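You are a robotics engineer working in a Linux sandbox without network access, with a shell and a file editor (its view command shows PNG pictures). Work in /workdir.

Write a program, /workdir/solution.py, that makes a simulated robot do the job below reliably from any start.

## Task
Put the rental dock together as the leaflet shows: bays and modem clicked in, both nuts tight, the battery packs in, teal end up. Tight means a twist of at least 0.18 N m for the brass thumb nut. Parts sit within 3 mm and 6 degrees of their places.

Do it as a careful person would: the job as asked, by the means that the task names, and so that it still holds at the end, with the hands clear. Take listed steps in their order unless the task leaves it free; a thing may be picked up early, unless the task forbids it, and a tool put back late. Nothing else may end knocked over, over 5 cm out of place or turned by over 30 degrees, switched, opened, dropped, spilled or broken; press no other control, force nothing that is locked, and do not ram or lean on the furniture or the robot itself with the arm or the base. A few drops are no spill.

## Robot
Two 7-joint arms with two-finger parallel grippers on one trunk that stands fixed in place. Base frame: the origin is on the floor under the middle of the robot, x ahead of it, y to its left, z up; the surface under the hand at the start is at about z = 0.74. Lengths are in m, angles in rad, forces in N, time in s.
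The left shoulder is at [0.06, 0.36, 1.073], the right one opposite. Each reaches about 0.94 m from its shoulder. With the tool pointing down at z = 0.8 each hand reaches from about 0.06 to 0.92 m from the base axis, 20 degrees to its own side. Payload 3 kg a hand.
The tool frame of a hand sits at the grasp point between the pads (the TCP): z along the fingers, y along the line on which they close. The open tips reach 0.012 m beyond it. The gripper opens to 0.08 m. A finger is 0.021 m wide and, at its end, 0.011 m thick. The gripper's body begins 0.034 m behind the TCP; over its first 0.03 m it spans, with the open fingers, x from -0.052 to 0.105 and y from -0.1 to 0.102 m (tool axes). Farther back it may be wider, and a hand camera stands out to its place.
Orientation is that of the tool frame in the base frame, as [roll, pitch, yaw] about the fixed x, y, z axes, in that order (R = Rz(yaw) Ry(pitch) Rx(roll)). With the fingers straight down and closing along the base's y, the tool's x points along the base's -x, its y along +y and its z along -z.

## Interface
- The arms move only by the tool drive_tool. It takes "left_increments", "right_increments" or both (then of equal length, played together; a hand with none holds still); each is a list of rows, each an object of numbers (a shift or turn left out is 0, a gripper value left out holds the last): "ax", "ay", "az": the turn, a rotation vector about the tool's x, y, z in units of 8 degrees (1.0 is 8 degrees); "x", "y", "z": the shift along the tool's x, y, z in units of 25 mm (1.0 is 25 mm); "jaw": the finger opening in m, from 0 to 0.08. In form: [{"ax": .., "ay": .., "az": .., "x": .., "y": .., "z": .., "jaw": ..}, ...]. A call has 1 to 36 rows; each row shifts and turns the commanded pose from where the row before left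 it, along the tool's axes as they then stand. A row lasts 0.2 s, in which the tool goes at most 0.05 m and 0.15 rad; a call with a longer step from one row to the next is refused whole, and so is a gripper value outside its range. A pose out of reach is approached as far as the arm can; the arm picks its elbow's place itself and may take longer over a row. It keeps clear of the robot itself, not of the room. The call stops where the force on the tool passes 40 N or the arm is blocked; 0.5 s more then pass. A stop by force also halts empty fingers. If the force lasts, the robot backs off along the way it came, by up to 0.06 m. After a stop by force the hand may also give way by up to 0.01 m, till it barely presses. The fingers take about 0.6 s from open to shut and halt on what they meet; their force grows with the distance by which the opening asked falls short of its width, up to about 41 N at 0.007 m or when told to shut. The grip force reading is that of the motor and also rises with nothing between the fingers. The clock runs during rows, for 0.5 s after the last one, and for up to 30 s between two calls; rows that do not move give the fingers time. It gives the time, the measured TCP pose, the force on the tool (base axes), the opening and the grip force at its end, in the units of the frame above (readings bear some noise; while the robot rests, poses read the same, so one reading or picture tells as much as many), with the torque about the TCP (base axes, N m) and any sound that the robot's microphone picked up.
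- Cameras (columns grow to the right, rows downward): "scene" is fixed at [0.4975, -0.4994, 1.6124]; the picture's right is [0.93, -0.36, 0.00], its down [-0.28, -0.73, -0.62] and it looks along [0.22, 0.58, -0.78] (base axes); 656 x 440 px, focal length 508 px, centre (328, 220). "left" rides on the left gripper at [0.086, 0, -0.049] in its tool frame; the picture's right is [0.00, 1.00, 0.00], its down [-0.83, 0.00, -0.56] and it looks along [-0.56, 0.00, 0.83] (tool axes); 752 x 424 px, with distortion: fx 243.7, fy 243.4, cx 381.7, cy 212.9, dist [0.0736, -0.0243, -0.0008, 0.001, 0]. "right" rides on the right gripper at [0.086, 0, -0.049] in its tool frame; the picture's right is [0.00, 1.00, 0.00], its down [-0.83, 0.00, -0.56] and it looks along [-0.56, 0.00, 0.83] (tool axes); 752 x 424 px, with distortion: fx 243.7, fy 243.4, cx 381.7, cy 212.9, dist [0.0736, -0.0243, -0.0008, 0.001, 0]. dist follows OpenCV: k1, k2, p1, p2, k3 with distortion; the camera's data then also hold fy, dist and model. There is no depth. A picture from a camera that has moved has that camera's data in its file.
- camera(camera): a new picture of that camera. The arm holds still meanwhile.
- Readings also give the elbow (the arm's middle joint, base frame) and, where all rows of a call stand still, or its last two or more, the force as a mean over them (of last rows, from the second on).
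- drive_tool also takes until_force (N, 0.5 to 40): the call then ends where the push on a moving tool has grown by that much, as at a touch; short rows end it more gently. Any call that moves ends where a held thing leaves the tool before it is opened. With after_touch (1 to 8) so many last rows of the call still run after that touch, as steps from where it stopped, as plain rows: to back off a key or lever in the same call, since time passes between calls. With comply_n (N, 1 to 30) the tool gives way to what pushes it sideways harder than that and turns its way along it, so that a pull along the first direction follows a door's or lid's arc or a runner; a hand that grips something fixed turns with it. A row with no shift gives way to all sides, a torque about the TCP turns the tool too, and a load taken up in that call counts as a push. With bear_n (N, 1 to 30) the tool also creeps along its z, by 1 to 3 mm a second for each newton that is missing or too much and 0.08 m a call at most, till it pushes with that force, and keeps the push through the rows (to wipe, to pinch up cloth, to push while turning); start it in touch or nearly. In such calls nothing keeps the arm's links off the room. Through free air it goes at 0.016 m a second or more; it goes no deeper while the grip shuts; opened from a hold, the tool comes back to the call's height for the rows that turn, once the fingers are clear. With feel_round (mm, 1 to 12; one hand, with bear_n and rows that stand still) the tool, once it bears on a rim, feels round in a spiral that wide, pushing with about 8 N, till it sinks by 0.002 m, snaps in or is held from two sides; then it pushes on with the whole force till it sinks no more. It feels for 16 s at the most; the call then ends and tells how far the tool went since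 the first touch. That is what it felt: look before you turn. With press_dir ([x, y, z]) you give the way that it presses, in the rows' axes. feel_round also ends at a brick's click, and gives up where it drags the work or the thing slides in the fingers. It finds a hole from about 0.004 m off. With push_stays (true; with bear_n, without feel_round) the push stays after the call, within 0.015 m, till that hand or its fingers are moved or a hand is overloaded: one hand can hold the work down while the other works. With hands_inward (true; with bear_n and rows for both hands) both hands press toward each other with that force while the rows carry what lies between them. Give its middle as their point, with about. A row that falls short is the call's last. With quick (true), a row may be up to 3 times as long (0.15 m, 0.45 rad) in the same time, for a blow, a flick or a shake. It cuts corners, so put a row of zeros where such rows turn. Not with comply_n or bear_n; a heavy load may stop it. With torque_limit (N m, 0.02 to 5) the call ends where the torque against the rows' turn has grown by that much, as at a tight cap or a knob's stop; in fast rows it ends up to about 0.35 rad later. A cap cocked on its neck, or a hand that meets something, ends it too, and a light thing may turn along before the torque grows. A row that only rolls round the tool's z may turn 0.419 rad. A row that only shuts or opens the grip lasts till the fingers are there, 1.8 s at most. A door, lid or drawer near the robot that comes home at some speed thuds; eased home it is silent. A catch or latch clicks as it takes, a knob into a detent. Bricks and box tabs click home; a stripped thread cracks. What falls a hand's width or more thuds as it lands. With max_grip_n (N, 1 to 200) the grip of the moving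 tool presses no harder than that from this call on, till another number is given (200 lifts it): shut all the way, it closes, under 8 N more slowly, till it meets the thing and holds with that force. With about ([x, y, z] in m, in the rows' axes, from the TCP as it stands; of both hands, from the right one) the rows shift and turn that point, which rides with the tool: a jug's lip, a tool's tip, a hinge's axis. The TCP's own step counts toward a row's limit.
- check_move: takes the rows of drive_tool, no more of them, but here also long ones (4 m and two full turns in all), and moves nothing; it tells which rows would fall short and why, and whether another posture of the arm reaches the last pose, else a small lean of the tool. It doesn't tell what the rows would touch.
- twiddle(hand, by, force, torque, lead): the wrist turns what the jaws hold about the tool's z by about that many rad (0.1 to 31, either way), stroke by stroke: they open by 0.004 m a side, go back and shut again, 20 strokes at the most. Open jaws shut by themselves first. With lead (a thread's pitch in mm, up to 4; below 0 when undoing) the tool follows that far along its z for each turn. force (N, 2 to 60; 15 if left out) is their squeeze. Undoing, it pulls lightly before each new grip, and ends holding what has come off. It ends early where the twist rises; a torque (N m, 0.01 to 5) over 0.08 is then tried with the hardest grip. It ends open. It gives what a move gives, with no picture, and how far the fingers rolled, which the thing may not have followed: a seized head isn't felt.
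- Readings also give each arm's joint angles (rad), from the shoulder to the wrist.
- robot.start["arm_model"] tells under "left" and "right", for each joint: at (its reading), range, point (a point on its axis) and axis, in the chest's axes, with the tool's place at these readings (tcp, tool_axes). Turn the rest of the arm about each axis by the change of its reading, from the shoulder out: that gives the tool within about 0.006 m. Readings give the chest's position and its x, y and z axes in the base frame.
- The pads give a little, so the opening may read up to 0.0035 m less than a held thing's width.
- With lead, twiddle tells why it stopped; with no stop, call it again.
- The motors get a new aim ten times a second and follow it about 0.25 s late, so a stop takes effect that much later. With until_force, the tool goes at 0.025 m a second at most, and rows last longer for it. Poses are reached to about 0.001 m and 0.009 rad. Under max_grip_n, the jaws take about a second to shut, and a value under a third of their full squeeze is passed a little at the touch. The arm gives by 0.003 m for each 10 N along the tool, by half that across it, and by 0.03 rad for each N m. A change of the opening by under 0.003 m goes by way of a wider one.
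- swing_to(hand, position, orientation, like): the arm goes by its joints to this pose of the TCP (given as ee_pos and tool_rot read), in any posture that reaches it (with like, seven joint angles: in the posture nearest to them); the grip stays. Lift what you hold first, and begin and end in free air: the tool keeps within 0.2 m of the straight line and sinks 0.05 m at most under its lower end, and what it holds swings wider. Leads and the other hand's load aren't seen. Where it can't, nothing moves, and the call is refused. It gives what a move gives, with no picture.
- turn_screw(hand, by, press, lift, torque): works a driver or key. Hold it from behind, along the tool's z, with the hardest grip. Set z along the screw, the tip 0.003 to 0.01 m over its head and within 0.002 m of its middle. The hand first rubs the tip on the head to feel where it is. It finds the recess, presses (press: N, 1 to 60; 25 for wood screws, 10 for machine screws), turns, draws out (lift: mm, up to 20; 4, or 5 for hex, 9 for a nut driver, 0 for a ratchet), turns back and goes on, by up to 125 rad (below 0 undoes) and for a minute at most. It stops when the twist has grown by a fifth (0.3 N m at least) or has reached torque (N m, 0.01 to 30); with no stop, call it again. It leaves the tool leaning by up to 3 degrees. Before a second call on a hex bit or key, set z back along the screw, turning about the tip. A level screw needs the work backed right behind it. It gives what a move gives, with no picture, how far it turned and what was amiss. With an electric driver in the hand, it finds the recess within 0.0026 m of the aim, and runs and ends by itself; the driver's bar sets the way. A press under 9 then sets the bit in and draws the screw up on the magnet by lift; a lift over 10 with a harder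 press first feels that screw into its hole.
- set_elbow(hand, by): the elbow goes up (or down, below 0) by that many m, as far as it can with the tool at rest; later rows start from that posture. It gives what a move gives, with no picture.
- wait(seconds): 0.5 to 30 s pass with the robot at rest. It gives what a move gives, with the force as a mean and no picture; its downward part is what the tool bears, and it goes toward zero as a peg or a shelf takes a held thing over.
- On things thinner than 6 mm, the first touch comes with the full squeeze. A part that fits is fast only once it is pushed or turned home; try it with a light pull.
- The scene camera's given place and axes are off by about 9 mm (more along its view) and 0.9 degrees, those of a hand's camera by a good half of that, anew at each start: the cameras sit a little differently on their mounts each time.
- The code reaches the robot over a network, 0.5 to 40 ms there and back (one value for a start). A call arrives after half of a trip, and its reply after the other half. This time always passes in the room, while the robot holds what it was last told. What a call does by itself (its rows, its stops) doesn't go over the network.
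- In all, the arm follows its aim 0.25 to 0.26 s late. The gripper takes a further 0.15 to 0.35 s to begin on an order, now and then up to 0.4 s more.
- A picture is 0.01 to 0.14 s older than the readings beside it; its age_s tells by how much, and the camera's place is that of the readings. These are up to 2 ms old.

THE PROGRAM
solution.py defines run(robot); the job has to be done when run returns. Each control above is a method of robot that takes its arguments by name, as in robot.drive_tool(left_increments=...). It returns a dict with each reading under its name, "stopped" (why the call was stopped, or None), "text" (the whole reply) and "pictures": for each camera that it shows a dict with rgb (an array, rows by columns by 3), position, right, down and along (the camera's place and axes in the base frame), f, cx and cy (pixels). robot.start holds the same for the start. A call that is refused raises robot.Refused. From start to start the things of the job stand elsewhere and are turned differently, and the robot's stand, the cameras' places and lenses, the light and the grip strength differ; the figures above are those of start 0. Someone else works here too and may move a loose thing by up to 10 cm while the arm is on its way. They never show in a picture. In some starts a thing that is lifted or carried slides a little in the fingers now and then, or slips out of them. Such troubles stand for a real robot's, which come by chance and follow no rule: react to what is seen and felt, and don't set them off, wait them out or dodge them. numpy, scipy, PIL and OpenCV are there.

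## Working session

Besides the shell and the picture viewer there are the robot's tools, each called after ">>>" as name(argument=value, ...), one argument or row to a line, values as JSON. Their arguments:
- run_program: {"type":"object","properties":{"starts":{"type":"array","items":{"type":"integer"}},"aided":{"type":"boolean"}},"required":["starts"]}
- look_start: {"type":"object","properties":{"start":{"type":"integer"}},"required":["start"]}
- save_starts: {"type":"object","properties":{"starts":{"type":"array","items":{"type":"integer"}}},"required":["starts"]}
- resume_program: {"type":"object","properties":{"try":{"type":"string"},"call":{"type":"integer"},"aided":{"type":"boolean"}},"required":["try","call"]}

Start 0 reads:
clock: 0.0
left_ee_pos: [0.55, 0.3074, 1.0268]
left_tool_rot: [-3.141, 0.0, -3.142]
left_wrist_force: [0.0, 0.3, 0.0]
left_ft_torque: [0.01, -0.01, 0.01]
left_width: 0.0799
left_grasp_force: 0.1
left_joint angles: [0.049, -0.11, 0.058, 2.32, 0.009, 0.934, 0.101]
left_elbow: [0.1071, 0.3521, 1.3983]
right_ee_pos: [0.5428, -0.1167, 1.0996]
right_tool_rot: [-3.142, 0.0, 3.141]
right_wrist_force: [0.5, 0.1, 0.3]
right_ft_torque: [0.01, 0.0, 0.0]
right_width: 0.08
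right_grasp_force: 0.0
right_joint angles: [0.342, -0.042, 0.124, 2.044, 0.005, 1.14, 0.463]
right_elbow: [0.1228, -0.3298, 1.3916]
chest position: [0.0001, -0.0001, 1.0731]
chest axes: [[1.0, 0.0, 0.0], [0.0, 1.0, 0.0], [0.0, 0.0, 1.0]]
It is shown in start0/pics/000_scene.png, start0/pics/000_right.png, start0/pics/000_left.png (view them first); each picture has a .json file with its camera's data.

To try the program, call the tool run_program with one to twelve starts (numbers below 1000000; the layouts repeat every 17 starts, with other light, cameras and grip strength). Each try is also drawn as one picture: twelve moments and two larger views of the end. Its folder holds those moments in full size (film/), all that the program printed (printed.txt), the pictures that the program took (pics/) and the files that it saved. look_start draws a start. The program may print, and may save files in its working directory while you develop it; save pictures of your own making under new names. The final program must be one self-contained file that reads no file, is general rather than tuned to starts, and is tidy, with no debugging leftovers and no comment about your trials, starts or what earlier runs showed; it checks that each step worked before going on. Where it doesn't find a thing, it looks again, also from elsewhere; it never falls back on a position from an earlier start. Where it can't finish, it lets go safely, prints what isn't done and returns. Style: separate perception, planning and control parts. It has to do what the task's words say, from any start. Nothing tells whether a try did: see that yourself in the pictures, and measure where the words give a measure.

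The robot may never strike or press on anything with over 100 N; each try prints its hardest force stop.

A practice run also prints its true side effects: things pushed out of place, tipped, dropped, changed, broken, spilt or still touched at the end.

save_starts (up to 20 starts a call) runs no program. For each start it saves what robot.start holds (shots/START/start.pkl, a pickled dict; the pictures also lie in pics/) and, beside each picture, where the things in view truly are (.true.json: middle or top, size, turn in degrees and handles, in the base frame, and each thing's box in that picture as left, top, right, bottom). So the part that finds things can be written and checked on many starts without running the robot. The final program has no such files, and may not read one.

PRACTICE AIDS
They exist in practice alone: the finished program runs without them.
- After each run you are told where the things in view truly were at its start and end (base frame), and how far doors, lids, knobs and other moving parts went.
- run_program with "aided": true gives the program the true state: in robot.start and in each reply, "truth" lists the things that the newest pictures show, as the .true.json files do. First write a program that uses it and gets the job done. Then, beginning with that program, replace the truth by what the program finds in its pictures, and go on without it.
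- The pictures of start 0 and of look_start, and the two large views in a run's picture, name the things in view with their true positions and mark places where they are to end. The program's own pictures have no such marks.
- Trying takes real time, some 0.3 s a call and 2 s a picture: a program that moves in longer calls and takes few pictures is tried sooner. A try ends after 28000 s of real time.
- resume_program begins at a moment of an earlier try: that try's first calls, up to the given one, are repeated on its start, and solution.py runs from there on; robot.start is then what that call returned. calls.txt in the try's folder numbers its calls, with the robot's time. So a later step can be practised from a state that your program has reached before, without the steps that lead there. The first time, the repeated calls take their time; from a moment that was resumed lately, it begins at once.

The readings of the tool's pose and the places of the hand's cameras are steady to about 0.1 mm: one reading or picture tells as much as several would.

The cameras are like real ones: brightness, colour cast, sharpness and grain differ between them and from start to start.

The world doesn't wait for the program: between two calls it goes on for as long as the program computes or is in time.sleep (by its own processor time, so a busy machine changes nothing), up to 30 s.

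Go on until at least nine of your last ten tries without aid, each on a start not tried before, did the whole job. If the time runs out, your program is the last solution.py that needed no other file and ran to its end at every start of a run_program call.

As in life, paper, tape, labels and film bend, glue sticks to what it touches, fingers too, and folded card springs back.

```bash
cd /workdir; ls -laR . | head -50; cat start0/pics/*.json; nproc; free -g; python3 -c "import cv2, scipy, numpy; print(cv2.__version__, scipy.__version__, numpy.__version__)"; pip list 2>/dev/null
```

```text
.:
total 16
drwxr-xr-x  4 agent agent 4096 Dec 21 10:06 .
drwxr-xr-x 22 root  root  4096 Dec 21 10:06 ..
drwxr-xr-x  2 agent agent 4096 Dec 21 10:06 pics
drwxr-xr-x  3 agent agent 4096 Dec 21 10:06 start0

./pics:
total 8
drwxr-xr-x 2 agent agent 4096 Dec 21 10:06 .
drwxr-xr-x 4 agent agent 4096 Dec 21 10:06 ..

./start0:
total 12
drwxr-xr-x 3 agent agent 4096 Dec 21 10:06 .
drwxr-xr-x 4 agent agent 4096 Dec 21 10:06 ..
drwxr-xr-x 2 agent agent 4096 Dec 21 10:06 pics

./start0/pics:
total 1208
drwxr-xr-x 2 agent agent   4096 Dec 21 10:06 .
drwxr-xr-x 3 agent agent   4096 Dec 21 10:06 ..
-rw-r--r-- 1 agent agent    275 Jan  1  1970 000_left.json
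-rw-r--r-- 1 agent agent 380285 Jan  1  1970 000_left.png
-rw-r--r-- 1 agent agent    275 Jan  1  1970 000_right.json
-rw-r--r-- 1 agent agent 393413 Jan  1  1970 000_right.png
-rw-r--r-- 1 agent agent    196 Jan  1  1970 000_scene.json
-rw-r--r-- 1 agent agent 435570 Jan  1  1970 000_scene.png
{"position": [0.4646, 0.3075, 1.0762], "right": [0.0009, 1.0, -0.0002], "down": [0.8276, -0.0006, 0.5613], "along": [0.5613, -0.0007, -0.8276], "f": 243.7, "cx": 381.7, "cy": 212.9, "fy": 243.4, "dist": [0.0736, -0.0243, -0.0008, 0.001, 0], "model": "radial", "age_s": 0.046}{"position": [0.4574, -0.117, 1.1483], "right": [0.0008, 1.0, -0.0001], "down": [0.8276, -0.0005, 0.5614], "along": [0.5614, -0.0005, -0.8276], "f": 243.7, "cx": 381.7, "cy": 212.9, "fy": 243.4, "dist": [0.0736, -0.0243, -0.0008, 0.001, 0], "model": "radial", "age_s": 0.045}{"position": [0.4975, -0.4994, 1.6124], "right": [0.9341, -0.357, 0.0], "down": [-0.2795, -0.7314, -0.622], "along": [0.2221, 0.5811, -0.783], "f": 507.6, "cx": 328.0, "cy": 220.0, "age_s": 0.044}2
               total        used        free      shared  buff/cache   available
Mem:               3           0           3           0           0           3
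Swap:              0           0           0
4.12.0 1.16.1 2.3.5
```

View /workdir/start0/pics/000_scene.png

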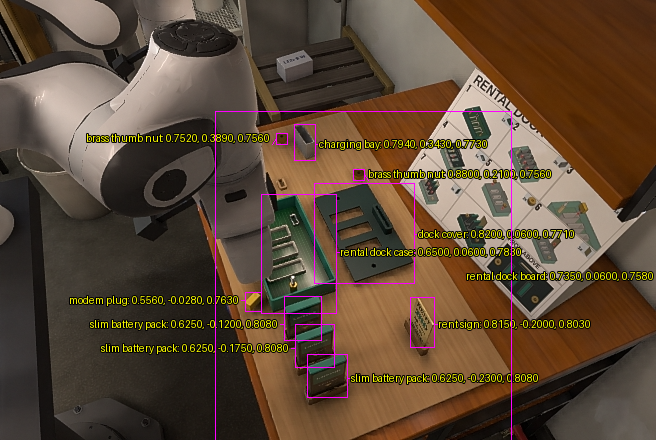

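View /workdir/start0/pics/000_right.png

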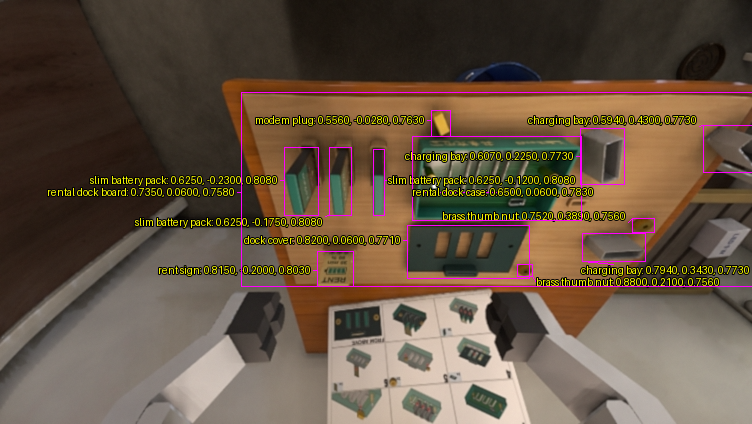

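View /workdir/start0/pics/000_left.png

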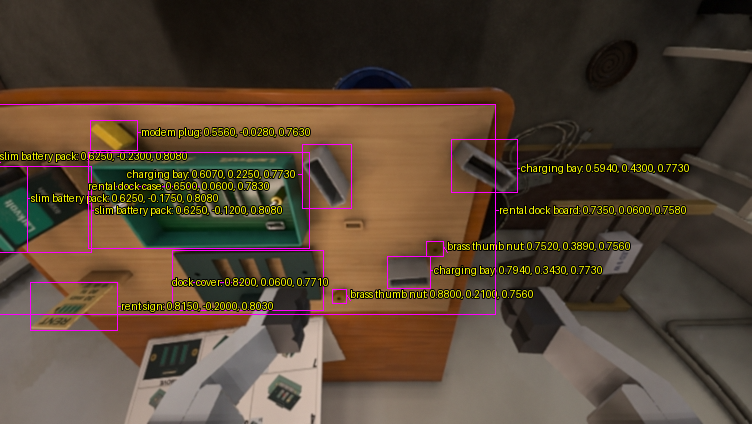

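>>> save_starts(
  starts=[0,1,2,3,4,5,6,7,8,9,10,11,12,13,14,15,16],
)

```text
shots/0: start.pkl, pics/000_scene.true.json, pics/000_right.true.json, pics/000_left.true.json
shots/1: start.pkl, pics/000_scene.true.json, pics/000_right.true.json, pics/000_left.true.json
shots/2: start.pkl, pics/000_scene.true.json, pics/000_right.true.json, pics/000_left.true.json
shots/3: start.pkl, pics/000_scene.true.json, pics/000_right.true.json, pics/000_left.true.json
shots/4: start.pkl, pics/000_scene.true.json, pics/000_right.true.json, pics/000_left.true.json
shots/5: start.pkl, pics/000_scene.true.json, pics/000_right.true.json, pics/000_left.true.json
shots/6: start.pkl, pics/000_scene.true.json, pics/000_right.true.json, pics/000_left.true.json
shots/7: start.pkl, pics/000_scene.true.json, pics/000_right.true.json, pics/000_left.true.json
shots/8: start.pkl, pics/000_scene.true.json, pics/000_right.true.json, pics/000_left.true.json
shots/9: start.pkl, pics/000_scene.true.json, pics/000_right.true.json, pics/000_left.true.json
shots/10: start.pkl, pics/000_scene.true.json, pics/000_right.true.json, pics/000_left.true.json
shots/11: start.pkl, pics/000_scene.true.json, pics/000_right.true.json, pics/000_left.true.json
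shots/12: start.pkl, pics/000_scene.true.json, pics/000_right.true.json, pics/000_left.true.json
shots/13: start.pkl, pics/000_scene.true.json, pics/000_right.true.json, pics/000_left.true.json
shots/14: start.pkl, pics/000_scene.true.json, pics/000_right.true.json, pics/000_left.true.json
shots/15: start.pkl, pics/000_scene.true.json, pics/000_right.true.json, pics/000_left.true.json
shots/16: start.pkl, pics/000_scene.true.json, pics/000_right.true.json, pics/000_left.true.json
```

```bash
cd /workdir; ls -R shots | head -40; for f in shots/0/pics/*.true.json; do echo $f; cat $f; echo; done
```

```text
shots:
0
1
10
11
12
13
14
15
16
2
3
4
5
6
7
8
9

shots/0:
pics
start.pkl

shots/0/pics:
000_left.json
000_left.png
000_left.true.json
000_right.json
000_right.png
000_right.true.json
000_scene.json
000_scene.png
000_scene.true.json

shots/1:
pics
start.pkl

shots/1/pics:
000_left.json
shots/0/pics/000_left.true.json
{"time_s": 0.0, "things": [{"name": "dock cover", "centre": [0.82, 0.06, 0.771], "size": [0.23, 0.13, 0.026], "yaw": -90.0, "tilt": 0, "foot_top_z": [0.758, 0.784], "box": [172, 250, 323, 310]}, {"name": "rent sign", "centre": [0.815, -0.2, 0.803], "size": [0.056, 0.003, 0.11], "yaw": -90.0, "tilt": 0, "foot_top_z": [0.748, 0.858], "box": [30, 282, 117, 330]}, {"name": "slim battery pack", "centre": [0.625, -0.12, 0.808], "size": [0.015, 0.062, 0.12], "yaw": -90.0, "tilt": 0, "foot_top_z": [0.748, 0.868], "box": [-32, 166, 91, 252]}, {"name": "slim battery pack", "centre": [0.625, -0.175, 0.808], "size": [0.015, 0.062, 0.12], "yaw": -90.0, "tilt": 0, "foot_top_z": [0.748, 0.868], "box": [-37, 166, 27, 252]}, {"name": "slim battery pack", "centre": [0.625, -0.23, 0.808], "size": [0.015, 0.062, 0.12], "yaw": -90.0, "tilt": 0, "foot_top_z": [0.748, 0.868], "box":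 [-38, 167, -10, 190]}, {"name": "charging bay", "centre": [0.607, 0.225, 0.773], "size": [0.023, 0.07, 0.05], "yaw": -66.0, "tilt": 0, "foot_top_z": [0.748, 0.798], "box": [302, 144, 351, 208]}, {"name": "charging bay", "centre": [0.794, 0.343, 0.773], "size": [0.023, 0.07, 0.05], "yaw": -175.0, "tilt": 0, "foot_top_z": [0.748, 0.798], "box": [387, 256, 430, 288]}, {"name": "charging bay", "centre": [0.594, 0.43, 0.773], "size": [0.023, 0.07, 0.05], "yaw": 150.0, "tilt": 0, "foot_top_z": [0.748, 0.798], "box": [451, 139, 517, 192]}, {"name": "modem plug", "centre": [0.556, -0.028, 0.763], "size": [0.03, 0.014, 0.031], "yaw": 30.0, "tilt": 0, "foot_top_z": [0.748, 0.779], "box": [90, 120, 137, 150]}, {"name": "brass thumb nut", "centre": [0.88, 0.21, 0.756], "size": [0.026, 0.026, 0.016], "yaw": -152.0, "tilt": 0, "foot_top_z": [0.748, 0.764], "box": [332, 289, 346, 303]}, {"name": "brass thumb nut", "centre": [0.752, 0.389, 0.756], "size": [0.026, 0.026, 0.016], "yaw": 79.0, "tilt": 0, "foot_top_z": [0.748, 0.764], "box": [426, 241, 443, 256]}, {"name": "rental dock case", "centre": [0.65, 0.06, 0.783], "size": [0.23, 0.13, 0.071], "yaw": -90.0, "tilt": 0, "foot_top_z": [0.748, 0.819], "box": [88, 152, 309, 248]}, {"name": "rental dock board", "centre": [0.735, 0.06, 0.758], "size": [0.76, 0.42, 0.036], "yaw": -90.0, "tilt": 0, "foot_top_z": [0.74, 0.776], "box": [-32, 104, 495, 314]}]}
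shots/0/pics/000_right.true.json
{"time_s": 0.0, "things": [{"name": "dock cover", "centre": [0.82, 0.06, 0.771], "size": [0.23, 0.13, 0.026], "yaw": -90.0, "tilt": 0, "foot_top_z": [0.758, 0.784], "box": [407, 225, 529, 278]}, {"name": "rent sign", "centre": [0.815, -0.2, 0.803], "size": [0.056, 0.003, 0.11], "yaw": -90.0, "tilt": 0, "foot_top_z": [0.748, 0.858], "box": [317, 251, 353, 286]}, {"name": "slim battery pack", "centre": [0.625, -0.12, 0.808], "size": [0.015, 0.062, 0.12], "yaw": -90.0, "tilt": 0, "foot_top_z": [0.748, 0.868], "box": [373, 149, 384, 215]}, {"name": "slim battery pack", "centre": [0.625, -0.175, 0.808], "size": [0.015, 0.062, 0.12], "yaw": -90.0, "tilt": 0, "foot_top_z": [0.748, 0.868], "box": [329, 147, 351, 215]}, {"name": "slim battery pack", "centre": [0.625, -0.23, 0.808], "size": [0.015, 0.062, 0.12], "yaw": -90.0, "tilt": 0, "foot_top_z": [0.748, 0.868], "box": [284, 147, 318, 215]}, {"name": "charging bay", "centre": [0.607, 0.225, 0.773], "size": [0.023, 0.07, 0.05], "yaw": -66.0, "tilt": 0, "foot_top_z": [0.748, 0.798], "box": [580, 128, 624, 184]}, {"name": "charging bay", "centre": [0.794, 0.343, 0.773], "size": [0.023, 0.07, 0.05], "yaw": -175.0, "tilt": 0, "foot_top_z": [0.748, 0.798], "box": [582, 233, 645, 261]}, {"name": "charging bay", "centre": [0.594, 0.43, 0.773], "size": [0.023, 0.07, 0.05], "yaw": 150.0, "tilt": 0, "foot_top_z": [0.748, 0.798], "box": [703, 125, 773, 172]}, {"name": "modem plug", "centre": [0.556, -0.028, 0.763], "size": [0.03, 0.014, 0.031], "yaw": 30.0, "tilt": 0, "foot_top_z": [0.748, 0.779], "box": [431, 110, 450, 136]}, {"name": "brass thumb nut", "centre": [0.88, 0.21, 0.756], "size": [0.026, 0.026, 0.016], "yaw": -152.0, "tilt": 0, "foot_top_z": [0.748, 0.764], "box": [517, 264, 532, 276]}, {"name":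 "brass thumb nut", "centre": [0.752, 0.389, 0.756], "size": [0.026, 0.026, 0.016], "yaw": 79.0, "tilt": 0, "foot_top_z": [0.748, 0.764], "box": [632, 218, 654, 232]}, {"name": "rental dock case", "centre": [0.65, 0.06, 0.783], "size": [0.23, 0.13, 0.071], "yaw": -90.0, "tilt": 0, "foot_top_z": [0.748, 0.819], "box": [412, 136, 581, 220]}, {"name": "rental dock board", "centre": [0.735, 0.06, 0.758], "size": [0.76, 0.42, 0.036], "yaw": -90.0, "tilt": 0, "foot_top_z": [0.74, 0.776], "box": [241, 92, 758, 286]}]}
shots/0/pics/000_scene.true.json
{"time_s": 0.0, "things": [{"name": "dock cover", "centre": [0.82, 0.06, 0.771], "size": [0.23, 0.13, 0.026], "yaw": -90.0, "tilt": 0, "foot_top_z": [0.758, 0.784], "box": [314, 183, 414, 283]}, {"name": "rent sign", "centre": [0.815, -0.2, 0.803], "size": [0.056, 0.003, 0.11], "yaw": -90.0, "tilt": 0, "foot_top_z": [0.748, 0.858], "box": [410, 297, 434, 347]}, {"name": "slim battery pack", "centre": [0.625, -0.12, 0.808], "size": [0.015, 0.062, 0.12], "yaw": -90.0, "tilt": 0, "foot_top_z": [0.748, 0.868], "box": [284, 296, 321, 340]}, {"name": "slim battery pack", "centre": [0.625, -0.175, 0.808], "size": [0.015, 0.062, 0.12], "yaw": -90.0, "tilt": 0, "foot_top_z": [0.748, 0.868], "box": [295, 324, 334, 367]}, {"name": "slim battery pack", "centre": [0.625, -0.23, 0.808], "size": [0.015, 0.062, 0.12], "yaw": -90.0, "tilt": 0, "foot_top_z": [0.748, 0.868], "box": [307, 354, 347, 397]}, {"name": "charging bay", "centre": [0.607, 0.225, 0.773], "size": [0.023, 0.07, 0.05], "yaw": -66.0, "tilt": 0, "foot_top_z": [0.748, 0.798]}, {"name": "charging bay", "centre": [0.794, 0.343, 0.773], "size": [0.023, 0.07, 0.05], "yaw": -175.0, "tilt": 0, "foot_top_z": [0.748, 0.798], "box": [294, 124, 315, 160]}, {"name": "charging bay", "centre": [0.594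, 0.43, 0.773], "size": [0.023, 0.07, 0.05], "yaw": 150.0, "tilt": 0, "foot_top_z": [0.748, 0.798]}, {"name": "modem plug", "centre": [0.556, -0.028, 0.763], "size": [0.03, 0.014, 0.031], "yaw": 30.0, "tilt": 0, "foot_top_z": [0.748, 0.779], "box": [245, 292, 261, 311]}, {"name": "brass thumb nut", "centre": [0.88, 0.21, 0.756], "size": [0.026, 0.026, 0.016], "yaw": -152.0, "tilt": 0, "foot_top_z": [0.748, 0.764], "box": [353, 169, 364, 180]}, {"name": "brass thumb nut", "centre": [0.752, 0.389, 0.756], "size": [0.026, 0.026, 0.016], "yaw": 79.0, "tilt": 0, "foot_top_z": [0.748, 0.764], "box": [276, 133, 287, 144]}, {"name": "rental dock case", "centre": [0.65, 0.06, 0.783], "size": [0.23, 0.13, 0.071], "yaw": -90.0, "tilt": 0, "foot_top_z": [0.748, 0.819], "box": [261, 194, 336, 313]}, {"name": "rental dock board", "centre": [0.735, 0.06, 0.758], "size": [0.76, 0.42, 0.036], "yaw": -90.0, "tilt": 0, "foot_top_z": [0.74, 0.776], "box": [215, 111, 511, 440]}]}
```

```bash
cd /workdir; cat > summ.py <<'E'
import json,glob,pickle,sys
for s in sorted(int(p.split('/')[1]) for p in glob.glob('shots/*')):
    th={}
    for c in ['scene','left','right']:
        for t in json.load(open(f'shots/{s}/pics/000_{c}.true.json'))['things']:
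            th[(t['name'],tuple(t['centre']))]=t
    st=pickle.load(open(f'shots/{s}/start.pkl','rb'))
    print('start',s,st['left_ee_pos'],st['right_ee_pos'],st['chest position'] if 'chest position' in st else '')
    print('   ',' | '.join(f"{k[0].split()[-1]} {k[1][0]:.3f} {k[1][1]:.3f} {k[1][2]:.3f} {t['yaw']:.0f}" for k,t in sorted(th.items())))
E
python3 summ.py; python3 -c "
import pickle
st=pickle.load(open('shots/0/start.pkl','rb'))
for k,v in st.items():
    if k!='pictures': print(k,v)
for k,v in st['pictures'].items(): print(k,{a:(b if a!='rgb' else b.shape) for a,b in v.items()})
"
```

```text
start 0 [0.55, 0.3074, 1.0268] [0.5428, -0.1167, 1.0996] [0.0001, -0.0001, 1.0731]
    nut 0.752 0.389 0.756 79 | nut 0.880 0.210 0.756 -152 | bay 0.594 0.430 0.773 150 | bay 0.607 0.225 0.773 -66 | bay 0.794 0.343 0.773 -175 | cover 0.820 0.060 0.771 -90 | plug 0.556 -0.028 0.763 30 | sign 0.815 -0.200 0.803 -90 | board 0.735 0.060 0.758 -90 | case 0.650 0.060 0.783 -90 | pack 0.625 -0.230 0.808 -90 | pack 0.625 -0.175 0.808 -90 | pack 0.625 -0.120 0.808 -90
start 1 [0.5368, 0.2591, 1.035] [0.6201, -0.2993, 1.0108] [-0.0002, 0.0001, 1.0729]
    nut 0.714 0.112 0.756 164 | nut 0.851 0.150 0.756 -14 | bay 0.600 0.323 0.773 -59 | bay 0.789 0.298 0.773 -119 | bay 0.865 0.219 0.773 -5 | cover 0.800 -0.126 0.771 92 | plug 0.818 0.246 0.763 159 | sign 0.815 -0.300 0.803 -90 | board 0.735 -0.040 0.758 -90 | case 0.650 -0.040 0.783 -90 | pack 0.625 -0.330 0.808 -90 | pack 0.625 -0.275 0.808 -90 | pack 0.625 -0.220 0.808 -90
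start 2 [0.597, 0.2031, 1.0133] [0.6244, -0.3035, 1.0095] [-0.0001, -0.0, 1.0729]
    nut 0.705 0.313 0.752 -5 | nut 0.772 0.058 0.756 165 | bay 0.651 0.261 0.773 -172 | bay 0.765 0.274 0.773 -152 | bay 0.897 0.122 0.773 13 | cover 0.884 -0.180 0.770 101 | plug 0.594 0.040 0.763 161 | sign 0.865 -0.350 0.803 -90 | board 0.785 -0.090 0.758 -90 | case 0.700 -0.090 0.783 -90 | pack 0.675 -0.380 0.808 -90 | pack 0.675 -0.325 0.808 -90 | pack 0.675 -0.270 0.808 -90
start 3 [0.583, 0.2123, 1.0394] [0.4875, -0.1787, 1.0482] [-0.0001, -0.0001, 1.0729]
    nut 0.531 0.136 0.756 82 | nut 0.609 0.334 0.756 -17 | bay 0.545 0.022 0.773 177 | bay 0.777 0.254 0.773 66 | bay 0.882 0.176 0.773 -37 | cover 0.820 -0.040 0.771 -90 | plug 0.697 0.339 0.763 -131 | sign 0.815 -0.300 0.803 -90 | board 0.735 -0.040 0.758 -90 | case 0.650 -0.040 0.783 -90 | pack 0.625 -0.330 0.808 -90 | pack 0.625 -0.275 0.808 -90 | pack 0.625 -0.220 0.808 -90
start 4 [0.5412, 0.2083, 1.0494] [0.5507, -0.2448, 1.0527] [-0.0002, 0.0001, 1.0732]
    nut 0.539 0.068 0.756 -51 | nut 0.632 0.111 0.756 -159 | bay 0.556 0.140 0.773 -46 | bay 0.703 0.276 0.773 38 | bay 0.800 0.205 0.773 141 | cover 0.849 0.022 0.769 -102 | plug 0.638 0.258 0.763 6 | sign 0.815 -0.350 0.803 -90 | board 0.735 -0.090 0.758 -90 | case 0.650 -0.090 0.783 -90 | pack 0.625 -0.380 0.808 -90 | pack 0.625 -0.325 0.808 -90 | pack 0.625 -0.270 0.808 -90
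start 5 [0.5387, 0.2153, 1.0221] [0.5789, -0.2894, 0.9973] [-0.0, -0.0, 1.0727]
    nut 0.751 0.294 0.756 -41 | nut 0.824 0.316 0.756 -53 | bay 0.615 0.165 0.773 19 | bay 0.635 0.328 0.773 129 | bay 0.904 0.171 0.773 -118 | cover 0.870 -0.040 0.771 -90 | plug 0.713 0.124 0.763 -56 | sign 0.865 -0.300 0.803 -90 | board 0.785 -0.040 0.758 -90 | case 0.700 -0.040 0.783 -90 | pack 0.675 -0.330 0.808 -90 | pack 0.675 -0.275 0.808 -90 | pack 0.675 -0.220 0.808 -90
start 6 [0.5353, 0.2169, 1.0911] [0.5567, -0.2731, 1.0418] [0.0001, -0.0002, 1.0729]
    nut 0.655 0.296 0.756 -129 | nut 0.853 0.157 0.756 165 | bay 0.552 0.299 0.773 -104 | bay 0.646 0.127 0.773 -126 | bay 0.798 0.242 0.773 110 | cover 0.836 -0.021 0.771 112 | plug 0.582 0.217 0.763 84 | sign 0.815 -0.300 0.803 -90 | board 0.735 -0.040 0.758 -90 | case 0.650 -0.040 0.783 -90 | pack 0.625 -0.330 0.808 -90 | pack 0.625 -0.275 0.808 -90 | pack 0.625 -0.220 0.808 -90
start 7 [0.5212, 0.3341, 1.0334] [0.6194, -0.2133, 1.0036] [-0.0, 0.0001, 1.0729]
    nut 0.652 0.419 0.756 107 | nut 0.744 0.289 0.756 6 | bay 0.615 0.252 0.773 5 | bay 0.773 0.364 0.773 -145 | bay 0.860 0.297 0.773 143 | cover 0.820 0.060 0.771 -90 | plug 0.838 0.219 0.763 -98 | sign 0.815 -0.200 0.803 -90 | board 0.735 0.060 0.758 -90 | case 0.650 0.060 0.783 -90 | pack 0.625 -0.230 0.808 -90 | pack 0.625 -0.175 0.808 -90 | pack 0.625 -0.120 0.808 -90
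start 8 [0.6006, 0.1317, 1.0478] [0.5376, -0.3441, 1.0663] [-0.0001, 0.0001, 1.073]
    nut 0.550 0.146 0.756 157 | nut 0.583 0.208 0.756 131 | bay 0.558 0.087 0.773 100 | bay 0.623 0.155 0.773 -93 | bay 0.658 0.229 0.773 -157 | cover 0.846 -0.153 0.771 -104 | plug 0.532 -0.066 0.763 157 | sign 0.815 -0.400 0.803 -90 | board 0.735 -0.140 0.758 -90 | case 0.650 -0.140 0.783 -90 | pack 0.625 -0.430 0.808 -90 | pack 0.625 -0.375 0.808 -90 | pack 0.625 -0.320 0.808 -90
start 9 [0.6264, 0.3011, 1.0676] [0.5417, -0.3053, 1.0249] [0.0002, -0.0, 1.0731]
    nut 0.692 0.266 0.756 -166 | nut 0.755 0.150 0.756 8 | bay 0.527 0.191 0.773 5 | bay 0.542 -0.052 0.773 150 | bay 0.859 0.206 0.773 88 | cover 0.820 -0.040 0.771 -90 | plug 0.576 0.303 0.763 96 | sign 0.815 -0.300 0.803 -90 | board 0.735 -0.040 0.758 -90 | case 0.650 -0.040 0.783 -90 | pack 0.625 -0.330 0.808 -90 | pack 0.625 -0.275 0.808 -90 | pack 0.625 -0.220 0.808 -90
start 10 [0.5696, 0.2892, 1.0437] [0.6617, -0.1281, 1.0832] [-0.0001, -0.0, 1.0732]
    nut 0.529 0.192 0.756 85 | nut 0.900 0.206 0.756 166 | bay 0.568 0.277 0.773 -3 | bay 0.669 0.301 0.773 88 | bay 0.818 0.364 0.773 -161 | cover 0.820 0.060 0.771 -90 | plug 0.607 0.272 0.763 -60 | sign 0.815 -0.200 0.803 -90 | board 0.735 0.060 0.758 -90 | case 0.650 0.060 0.783 -90 | pack 0.625 -0.230 0.808 -90 | pack 0.625 -0.175 0.808 -90 | pack 0.625 -0.120 0.808 -90
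start 11 [0.4894, 0.2165, 1.0411] [0.5937, -0.2255, 1.04] [0.0001, -0.0002, 1.073]
    nut 0.530 0.168 0.756 170 | nut 0.684 0.351 0.751 15 | bay 0.664 0.202 0.773 106 | bay 0.737 0.278 0.773 -65 | bay 0.806 0.227 0.773 -170 | cover 0.833 0.007 0.771 81 | plug 0.542 0.226 0.763 -100 | sign 0.815 -0.300 0.803 -90 | board 0.735 -0.040 0.758 -90 | case 0.650 -0.040 0.783 -90 | pack 0.625 -0.330 0.808 -90 | pack 0.625 -0.275 0.808 -90 | pack 0.625 -0.220 0.808 -90
start 12 [0.5912, 0.253, 1.0718] [0.5554, -0.3221, 1.0991] [-0.0002, 0.0001, 1.0729]
    nut 0.585 0.165 0.756 -33 | nut 0.678 0.219 0.756 69 | bay 0.587 0.069 0.773 -168 | bay 0.669 0.319 0.773 36 | bay 0.833 0.262 0.773 -178 | cover 0.876 -0.026 0.771 71 | plug 0.587 -0.048 0.763 39 | sign 0.865 -0.300 0.803 -90 | case 0.700 -0.040 0.783 -90 | pack 0.675 -0.330 0.808 -90 | pack 0.675 -0.275 0.808 -90 | pack 0.675 -0.220 0.808 -90
start 13 [0.5191, 0.1527, 1.0767] [0.4864, -0.2806, 1.0815] [0.0002, -0.0, 1.0728]
    nut 0.634 0.122 0.756 -73 | nut 0.721 0.223 0.756 134 | bay 0.528 0.246 0.773 9 | bay 0.601 0.292 0.773 144 | bay 0.757 0.317 0.773 42 | cover 0.820 -0.040 0.771 -90 | plug 0.535 -0.004 0.763 -83 | sign 0.815 -0.300 0.803 -90 | board 0.735 -0.040 0.758 -90 | case 0.650 -0.040 0.783 -90 | pack 0.625 -0.330 0.808 -90 | pack 0.625 -0.275 0.808 -90 | pack 0.625 -0.220 0.808 -90
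start 14 [0.5759, 0.1952, 1.0954] [0.4779, -0.2178, 1.0385] [-0.0, -0.0, 1.0729]
    nut 0.533 0.209 0.756 147 | nut 0.851 0.234 0.756 54 | bay 0.537 0.140 0.773 -174 | bay 0.644 0.190 0.773 -132 | bay 0.696 0.303 0.773 135 | cover 0.861 -0.029 0.771 -85 | plug 0.756 0.237 0.763 -90 | sign 0.815 -0.300 0.803 -90 | board 0.735 -0.040 0.758 -90 | case 0.650 -0.040 0.783 -90 | pack 0.625 -0.330 0.808 -90 | pack 0.625 -0.275 0.808 -90 | pack 0.625 -0.220 0.808 -90
start 15 [0.6314, 0.2279, 1.0299] [0.5538, -0.2561, 1.0364] [-0.0002, -0.0001, 1.0731]
    nut 0.534 0.205 0.756 -111 | nut 0.855 0.101 0.756 -83 | bay 0.676 0.274 0.773 -31 | bay 0.772 0.174 0.773 -150 | bay 0.772 0.260 0.773 -67 | cover 0.847 -0.076 0.771 109 | plug 0.577 0.054 0.763 140 | sign 0.815 -0.350 0.803 -90 | board 0.735 -0.090 0.758 -90 | case 0.650 -0.090 0.783 -90 | pack 0.625 -0.380 0.808 -90 | pack 0.625 -0.325 0.808 -90 | pack 0.625 -0.270 0.808 -90
start 16 [0.4763, 0.2158, 0.9979] [0.6286, -0.2521, 1.0016] [0.0002, -0.0001, 1.073]
    nut 0.611 0.311 0.756 -68 | nut 0.660 0.296 0.756 17 | bay 0.542 0.192 0.773 -173 | bay 0.629 0.222 0.773 -78 | bay 0.848 0.208 0.773 169 | cover 0.839 -0.018 0.771 77 | plug 0.552 -0.038 0.763 -123 | sign 0.815 -0.300 0.803 -90 | board 0.735 -0.040 0.758 -90 | case 0.650 -0.040 0.783 -90 | pack 0.625 -0.330 0.808 -90 | pack 0.625 -0.275 0.808 -90 | pack 0.625 -0.220 0.808 -90
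stopped None
text clock: 0.0
left_ee_pos: [0.55, 0.3074, 1.0268]
left_tool_rot: [-3.141, 0.0, -3.142]
left_wrist_force: [0.0, 0.3, 0.0]
left_ft_torque: [0.01, -0.01, 0.01]
left_width: 0.0799
left_grasp_force: 0.1
left_joint angles: [0.049, -0.11, 0.058, 2.32, 0.009, 0.934, 0.101]
left_elbow: [0.1071, 0.3521, 1.3983]
right_ee_pos: [0.5428, -0.1167, 1.0996]
right_tool_rot: [-3.142, 0.0, 3.141]
right_wrist_force: [0.5, 0.1, 0.3]
right_ft_torque: [0.01, 0.0, 0.0]
right_width: 0.08
right_grasp_force: 0.0
right_joint angles: [0.342, -0.042, 0.124, 2.044, 0.005, 1.14, 0.463]
right_elbow: [0.1228, -0.3298, 1.3916]
chest position: [0.0001, -0.0001, 1.0731]
chest axes: [[1.0, 0.0, 0.0], [0.0, 1.0, 0.0], [0.0, 0.0, 1.0]]
clock 0.0
left_ee_pos [0.55, 0.3074, 1.0268]
left_tool_rot [-3.141, 0.0, -3.142]
left_wrist_force [0.0, 0.3, 0.0]
left_ft_torque [0.01, -0.01, 0.01]
left_width 0.0799
left_grasp_force 0.1
left_joint angles [0.049, -0.11, 0.058, 2.32, 0.009, 0.934, 0.101]
left_elbow [0.1071, 0.3521, 1.3983]
right_ee_pos [0.5428, -0.1167, 1.0996]
right_tool_rot [-3.142, 0.0, 3.141]
right_wrist_force [0.5, 0.1, 0.3]
right_ft_torque [0.01, 0.0, 0.0]
right_width 0.08
right_grasp_force 0.0
right_joint angles [0.342, -0.042, 0.124, 2.044, 0.005, 1.14, 0.463]
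right_elbow [0.1228, -0.3298, 1.3916]
chest position [0.0001, -0.0001, 1.0731]
chest axes [[1.0, 0.0, 0.0], [0.0, 1.0, 0.0], [0.0, 0.0, 1.0]]
arm_model {'left': {'at': [0.04817, -0.1103, 0.05829, 2.31884, 0.00803, 0.93288, 0.1014], 'range': [[-2.86234, 2.86234], [-1.72788, 1.72788], [-2.86234, 2.86234], [0.10472, 3.03687], [-2.86234, 2.86234], [-0.57596, 3.12414], [-3.64774, 2.07694]], 'point': [[0.06, 0.36, 0.0], [0.06, 0.36, 0.0], [0.0253, 0.3617, 0.3141], [0.1068, 0.3529, 0.3231], [0.4625, 0.3161, 0.1608], [0.4625, 0.3161, 0.1608], [0.5501, 0.3072, 0.0538]], 'axis': [[0.0, 0.0, -1.0], [0.0482, 0.9988, 0.0], [0.1099, -0.0053, -0.9939], [0.106, 0.9943, 0.0064], [-0.7993, 0.0814, 0.5955], [0.1013, 0.9949, 0.0], [0.0, 0.0, 1.0]], 'slides': [False, False, False, False, False, False, False], 'tcp': [0.5501, 0.3072, -0.0462], 'tool_axes': [[-1.0, 0.0, 0.0], [0.0, 1.0, 0.0], [0.0, 0.0, -1.0]]}, 'right': {'at': [0.34156, -0.04241, 0.12339, 2.0443, 0.00576, 1.13918, 0.46234], 'range': [[-2.86234, 2.86234], [-1.72788, 1.72788], [-2.86234, 2.86234], [0.10472, 3.03687], [-2.86234, 2.86234], [-0.57596, 3.12414], [-3.64774, 2.07694]], 'point': [[0.06, -0.36, 0.0], [0.06, -0.36, 0.0], [0.0474, -0.3645, 0.3157], [0.1211, -0.3275, 0.3192], [0.4639, -0.1561, 0.2335], [0.4639, -0.1561, 0.2335], [0.5427, -0.1168, 0.1265]], 'axis': [[0.0, 0.0, 1.0], [-0.3349, 0.9422, 0.0], [-0.0399, -0.0142, 0.9991], [-0.4483, 0.8939, -0.0052], [0.8129, 0.4052, -0.4182], [-0.4462, 0.895, 0.0], [0.0, 0.0, -1.0]], 'slides': [False, False, False, False, False, False, False], 'tcp': [0.5427, -0.1168, 0.0265], 'tool_axes': [[-1.0, -0.0001, 0.0], [-0.0001, 1.0, 0.0], [0.0, 0.0, -1.0]]}}
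scene {'position': array([ 0.4975, -0.4994,  1.6124]), 'right': array([ 0.9341, -0.357 ,  0.    ]), 'down': array([-0.2795, -0.7314, -0.622 ]), 'along': array([ 0.2221,  0.5811, -0.783 ]), 'f': 507.6, 'cx': 328.0, 'cy': 220.0, 'age_s': 0.044, 'rgb': (440, 656, 3)}
right {'position': array([ 0.4574, -0.117 ,  1.1483]), 'right': array([ 8.e-04,  1.e+00, -1.e-04]), 'down': array([ 8.276e-01, -5.000e-04,  5.614e-01]), 'along': array([ 5.614e-01, -5.000e-04, -8.276e-01]), 'f': 243.7, 'cx': 381.7, 'cy': 212.9, 'fy': 243.4, 'dist': array([ 0.0736, -0.0243, -0.0008,  0.001 ,  0.    ]), 'model': 'radial', 'age_s': 0.045, 'rgb': (424, 752, 3)}
left {'position': array([0.4646, 0.3075, 1.0762]), 'right': array([ 9.e-04,  1.e+00, -2.e-04]), 'down': array([ 8.276e-01, -6.000e-04,  5.613e-01]), 'along': array([ 5.613e-01, -7.000e-04, -8.276e-01]), 'f': 243.7, 'cx': 381.7, 'cy': 212.9, 'fy': 243.4, 'dist': array([ 0.0736, -0.0243, -0.0008,  0.001 ,  0.    ]), 'model': 'radial', 'age_s': 0.046, 'rgb': (424, 752, 3)}
```

```bash
cd /workdir; mkdir -p tmp; python3 -c "
import cv2,numpy as np
ims=[cv2.imread(f'shots/{s}/pics/000_scene.png') for s in range(0,9)]
print([i.shape for i in ims])
cv2.imwrite('tmp/m1.png',np.vstack([np.hstack(ims[i*3:i*3+3]) for i in range(3)]))
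im=ims[0][50:330,390:640]
cv2.imwrite('tmp/leaf.png',cv2.resize(im,None,fx=4,fy=4,interpolation=cv2.INTER_CUBIC))
"
```

```text
[(440, 656, 3), (440, 656, 3), (440, 656, 3), (440, 656, 3), (440, 656, 3), (440, 656, 3), (440, 656, 3), (440, 656, 3), (440, 656, 3)]
```

View /workdir/tmp/m1.png

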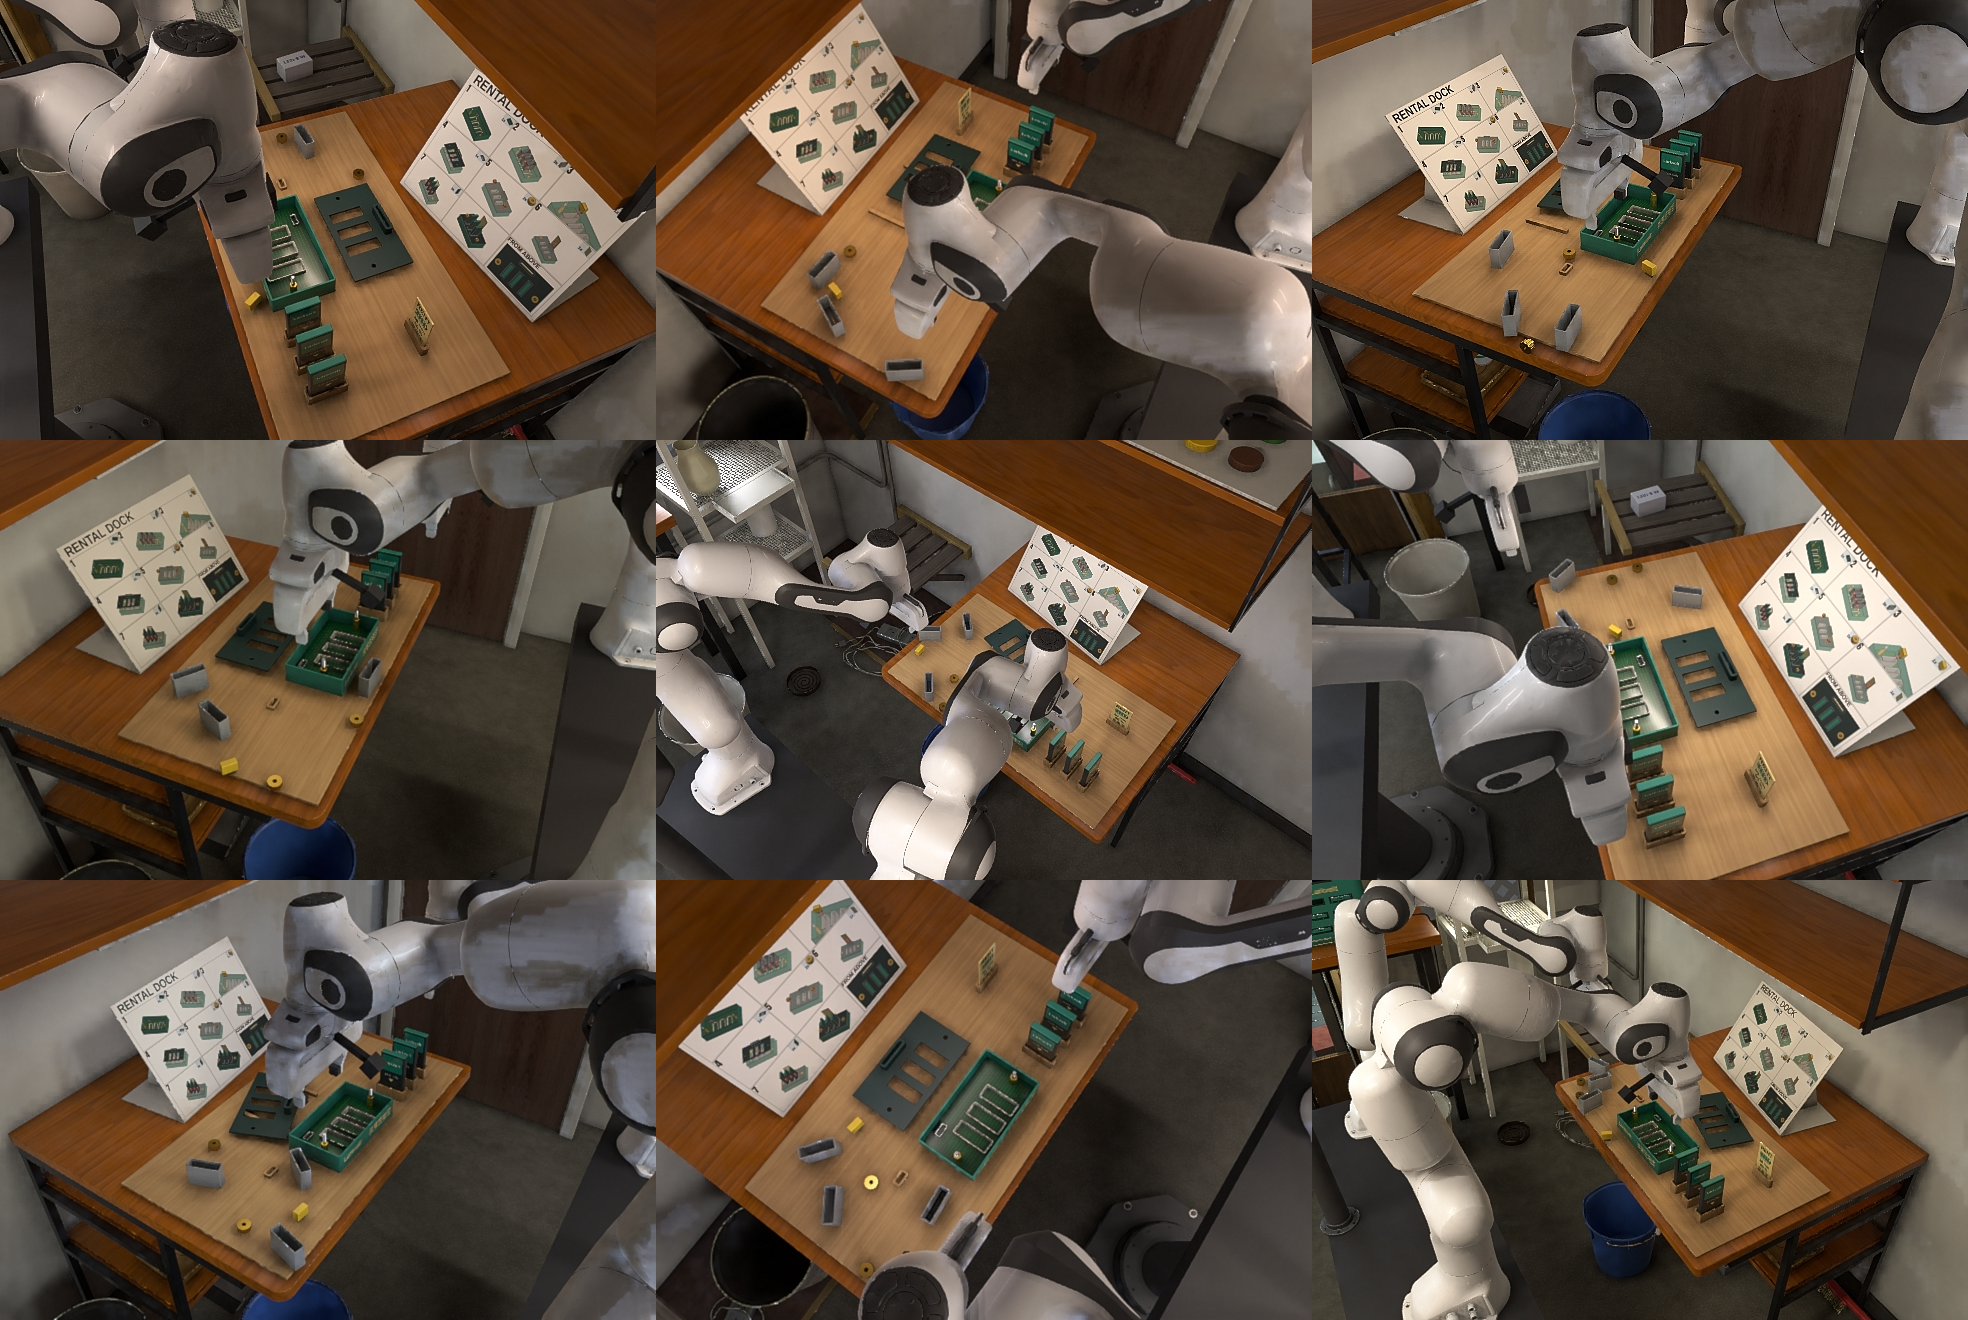

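View /workdir/tmp/leaf.png

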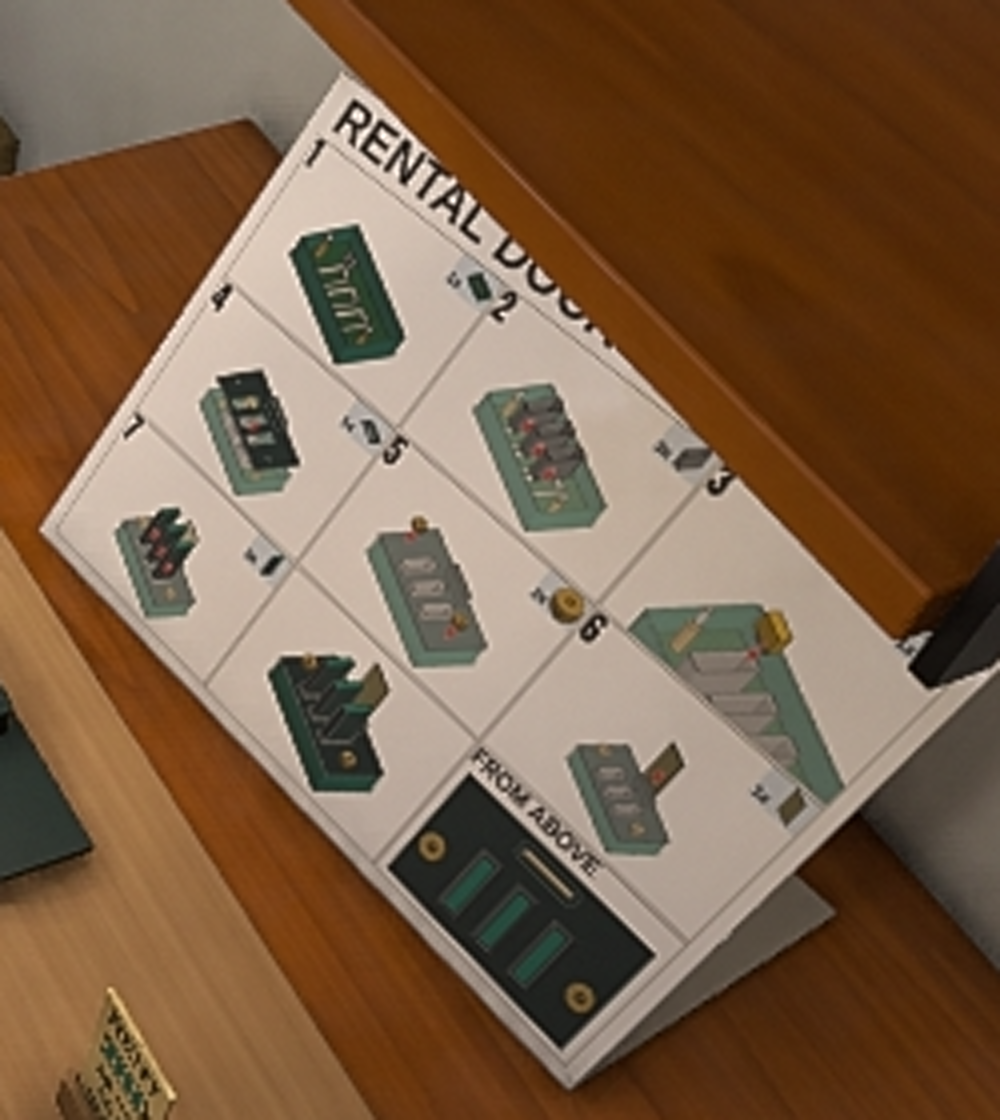

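>>> look_start(
  start=1,
)

```text
clock: 0.0
left_ee_pos: [0.5368, 0.2591, 1.035]
left_tool_rot: [-3.142, 0.0, -3.141]
left_wrist_force: [0.4, 0.0, 0.2]
left_ft_torque: [-0.01, -0.04, 0.0]
left_width: 0.08
left_grasp_force: 0.2
left_joint angles: [0.113, -0.138, 0.094, 2.327, 0.016, 0.953, 0.197]
left_elbow: [0.0954, 0.3456, 1.3995]
right_ee_pos: [0.6201, -0.2993, 1.0108]
right_tool_rot: [-3.141, 0.0, 3.142]
right_wrist_force: [0.7, 0.9, 0.7]
right_ft_torque: [0.03, -0.01, 0.01]
right_width: 0.0799
right_grasp_force: 0.2
right_joint angles: [0.077, 0.11, 0.033, 2.093, -0.005, 0.939, 0.112]
right_elbow: [0.1765, -0.3483, 1.3789]
chest position: [-0.0002, 0.0001, 1.0729]
chest axes: [[1.0, 0.0, 0.0], [0.0, 1.0, 0.0], [0.0, 0.0, 1.0]]
pictures: runs/002_start1/pics/000_scene.png, runs/002_start1/pics/000_right.png, runs/002_start1/pics/000_left.png
```

```bash
cd /workdir; python3 -c "
import cv2,numpy as np
ims=[cv2.imread(f'shots/{s}/pics/000_scene.png') for s in range(9,17)]
ims.append(ims[0]*0)
cv2.imwrite('tmp/m1.png',np.vstack([np.hstack(ims[i*3:i*3+3]) for i in range(3)]))
"; for s in 0 1 2 3 4 5 6 7 8 9 10 11 12 13 14 15 16; do python3 -c "
import json
a=json.load(open('shots/$s/pics/000_scene.json'));b=json.load(open('shots/$s/pics/000_left.json'));c=json.load(open('shots/$s/pics/000_right.json'))
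print($s,a['position'],a['f'],b['f'],b['cx'],b['cy'],b['dist'],b['along'],c['f'])"; done
```

```text
0 [0.4975, -0.4994, 1.6124] 507.6 243.7 381.7 212.9 [0.0736, -0.0243, -0.0008, 0.001, 0] [0.5613, -0.0007, -0.8276] 243.7
1 [0.2881, 0.6323, 1.8993] 604.4 243.7 381.7 212.9 [0.0736, -0.0243, -0.0008, 0.001, 0] [0.563, -0.0008, -0.8265] 243.7
2 [0.2011, 0.918, 1.5519] 604.4 243.7 381.7 212.9 [0.0736, -0.0243, -0.0008, 0.001, 0] [0.5638, -0.0001, -0.826] 243.7
3 [0.2656, 0.9228, 1.6113] 604.4 243.7 381.7 212.9 [0.0736, -0.0243, -0.0008, 0.001, 0] [0.5614, 0.0008, -0.8275] 243.7
4 [-0.0697, -0.6165, 2.2663] 604.4 243.7 381.7 212.9 [0.0736, -0.0243, -0.0008, 0.001, 0] [0.5618, -0.0011, -0.8273] 243.7
5 [0.5691, -0.5378, 1.6189] 475.3 243.7 381.7 212.9 [0.0736, -0.0243, -0.0008, 0.001, 0] [0.5624, -0.0008, -0.8269] 243.7
6 [0.1192, 0.8175, 1.6369] 604.4 243.7 381.7 212.9 [0.0736, -0.0243, -0.0008, 0.001, 0] [0.5616, -0.0003, -0.8274] 243.7
7 [0.5046, 0.2567, 1.7233] 498.0 243.7 381.7 212.9 [0.0736, -0.0243, -0.0008, 0.001, 0] [0.5631, -0.0006, -0.8264] 243.7
8 [-0.0216, -1.1996, 1.8868] 604.4 243.7 381.7 212.9 [0.0736, -0.0243, -0.0008, 0.001, 0] [0.5627, 0.0008, -0.8267] 243.7
9 [0.5344, -0.1748, 1.7852] 517.5 243.7 381.7 212.9 [0.0736, -0.0243, -0.0008, 0.001, 0] [0.5603, -0.0002, -0.8283] 243.7
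10 [0.4627, -0.5439, 1.4617] 575.3 243.7 381.7 212.9 [0.0736, -0.0243, -0.0008, 0.001, 0] [0.5628, -0.0001, -0.8267] 243.7
11 [-0.1887, 0.7786, 2.099] 604.4 243.7 381.7 212.9 [0.0736, -0.0243, -0.0008, 0.001, 0] [0.5618, 0.0009, -0.8272] 243.7
12 [0.605, -0.2012, 1.7509] 491.4 243.7 381.7 212.9 [0.0736, -0.0243, -0.0008, 0.001, 0] [0.5626, -0.0002, -0.8267] 243.7
13 [0.6633, -0.7424, 1.4714] 559.8 243.7 381.7 212.9 [0.0736, -0.0243, -0.0008, 0.001, 0] [0.5627, -0.0002, -0.8267] 243.7
14 [0.4988, -0.5329, 1.5635] 473.0 243.7 381.7 212.9 [0.0736, -0.0243, -0.0008, 0.001, 0] [0.562, 0.001, -0.8272] 243.7
15 [0.09, -0.6283, 1.1133] 568.0 243.7 381.7 212.9 [0.0736, -0.0243, -0.0008, 0.001, 0] [0.5615, -0.0007, -0.8274] 243.7
16 [0.1931, 0.9438, 2.1887] 604.4 243.7 381.7 212.9 [0.0736, -0.0243, -0.0008, 0.001, 0] [0.5625, -0.0014, -0.8268] 243.7
```

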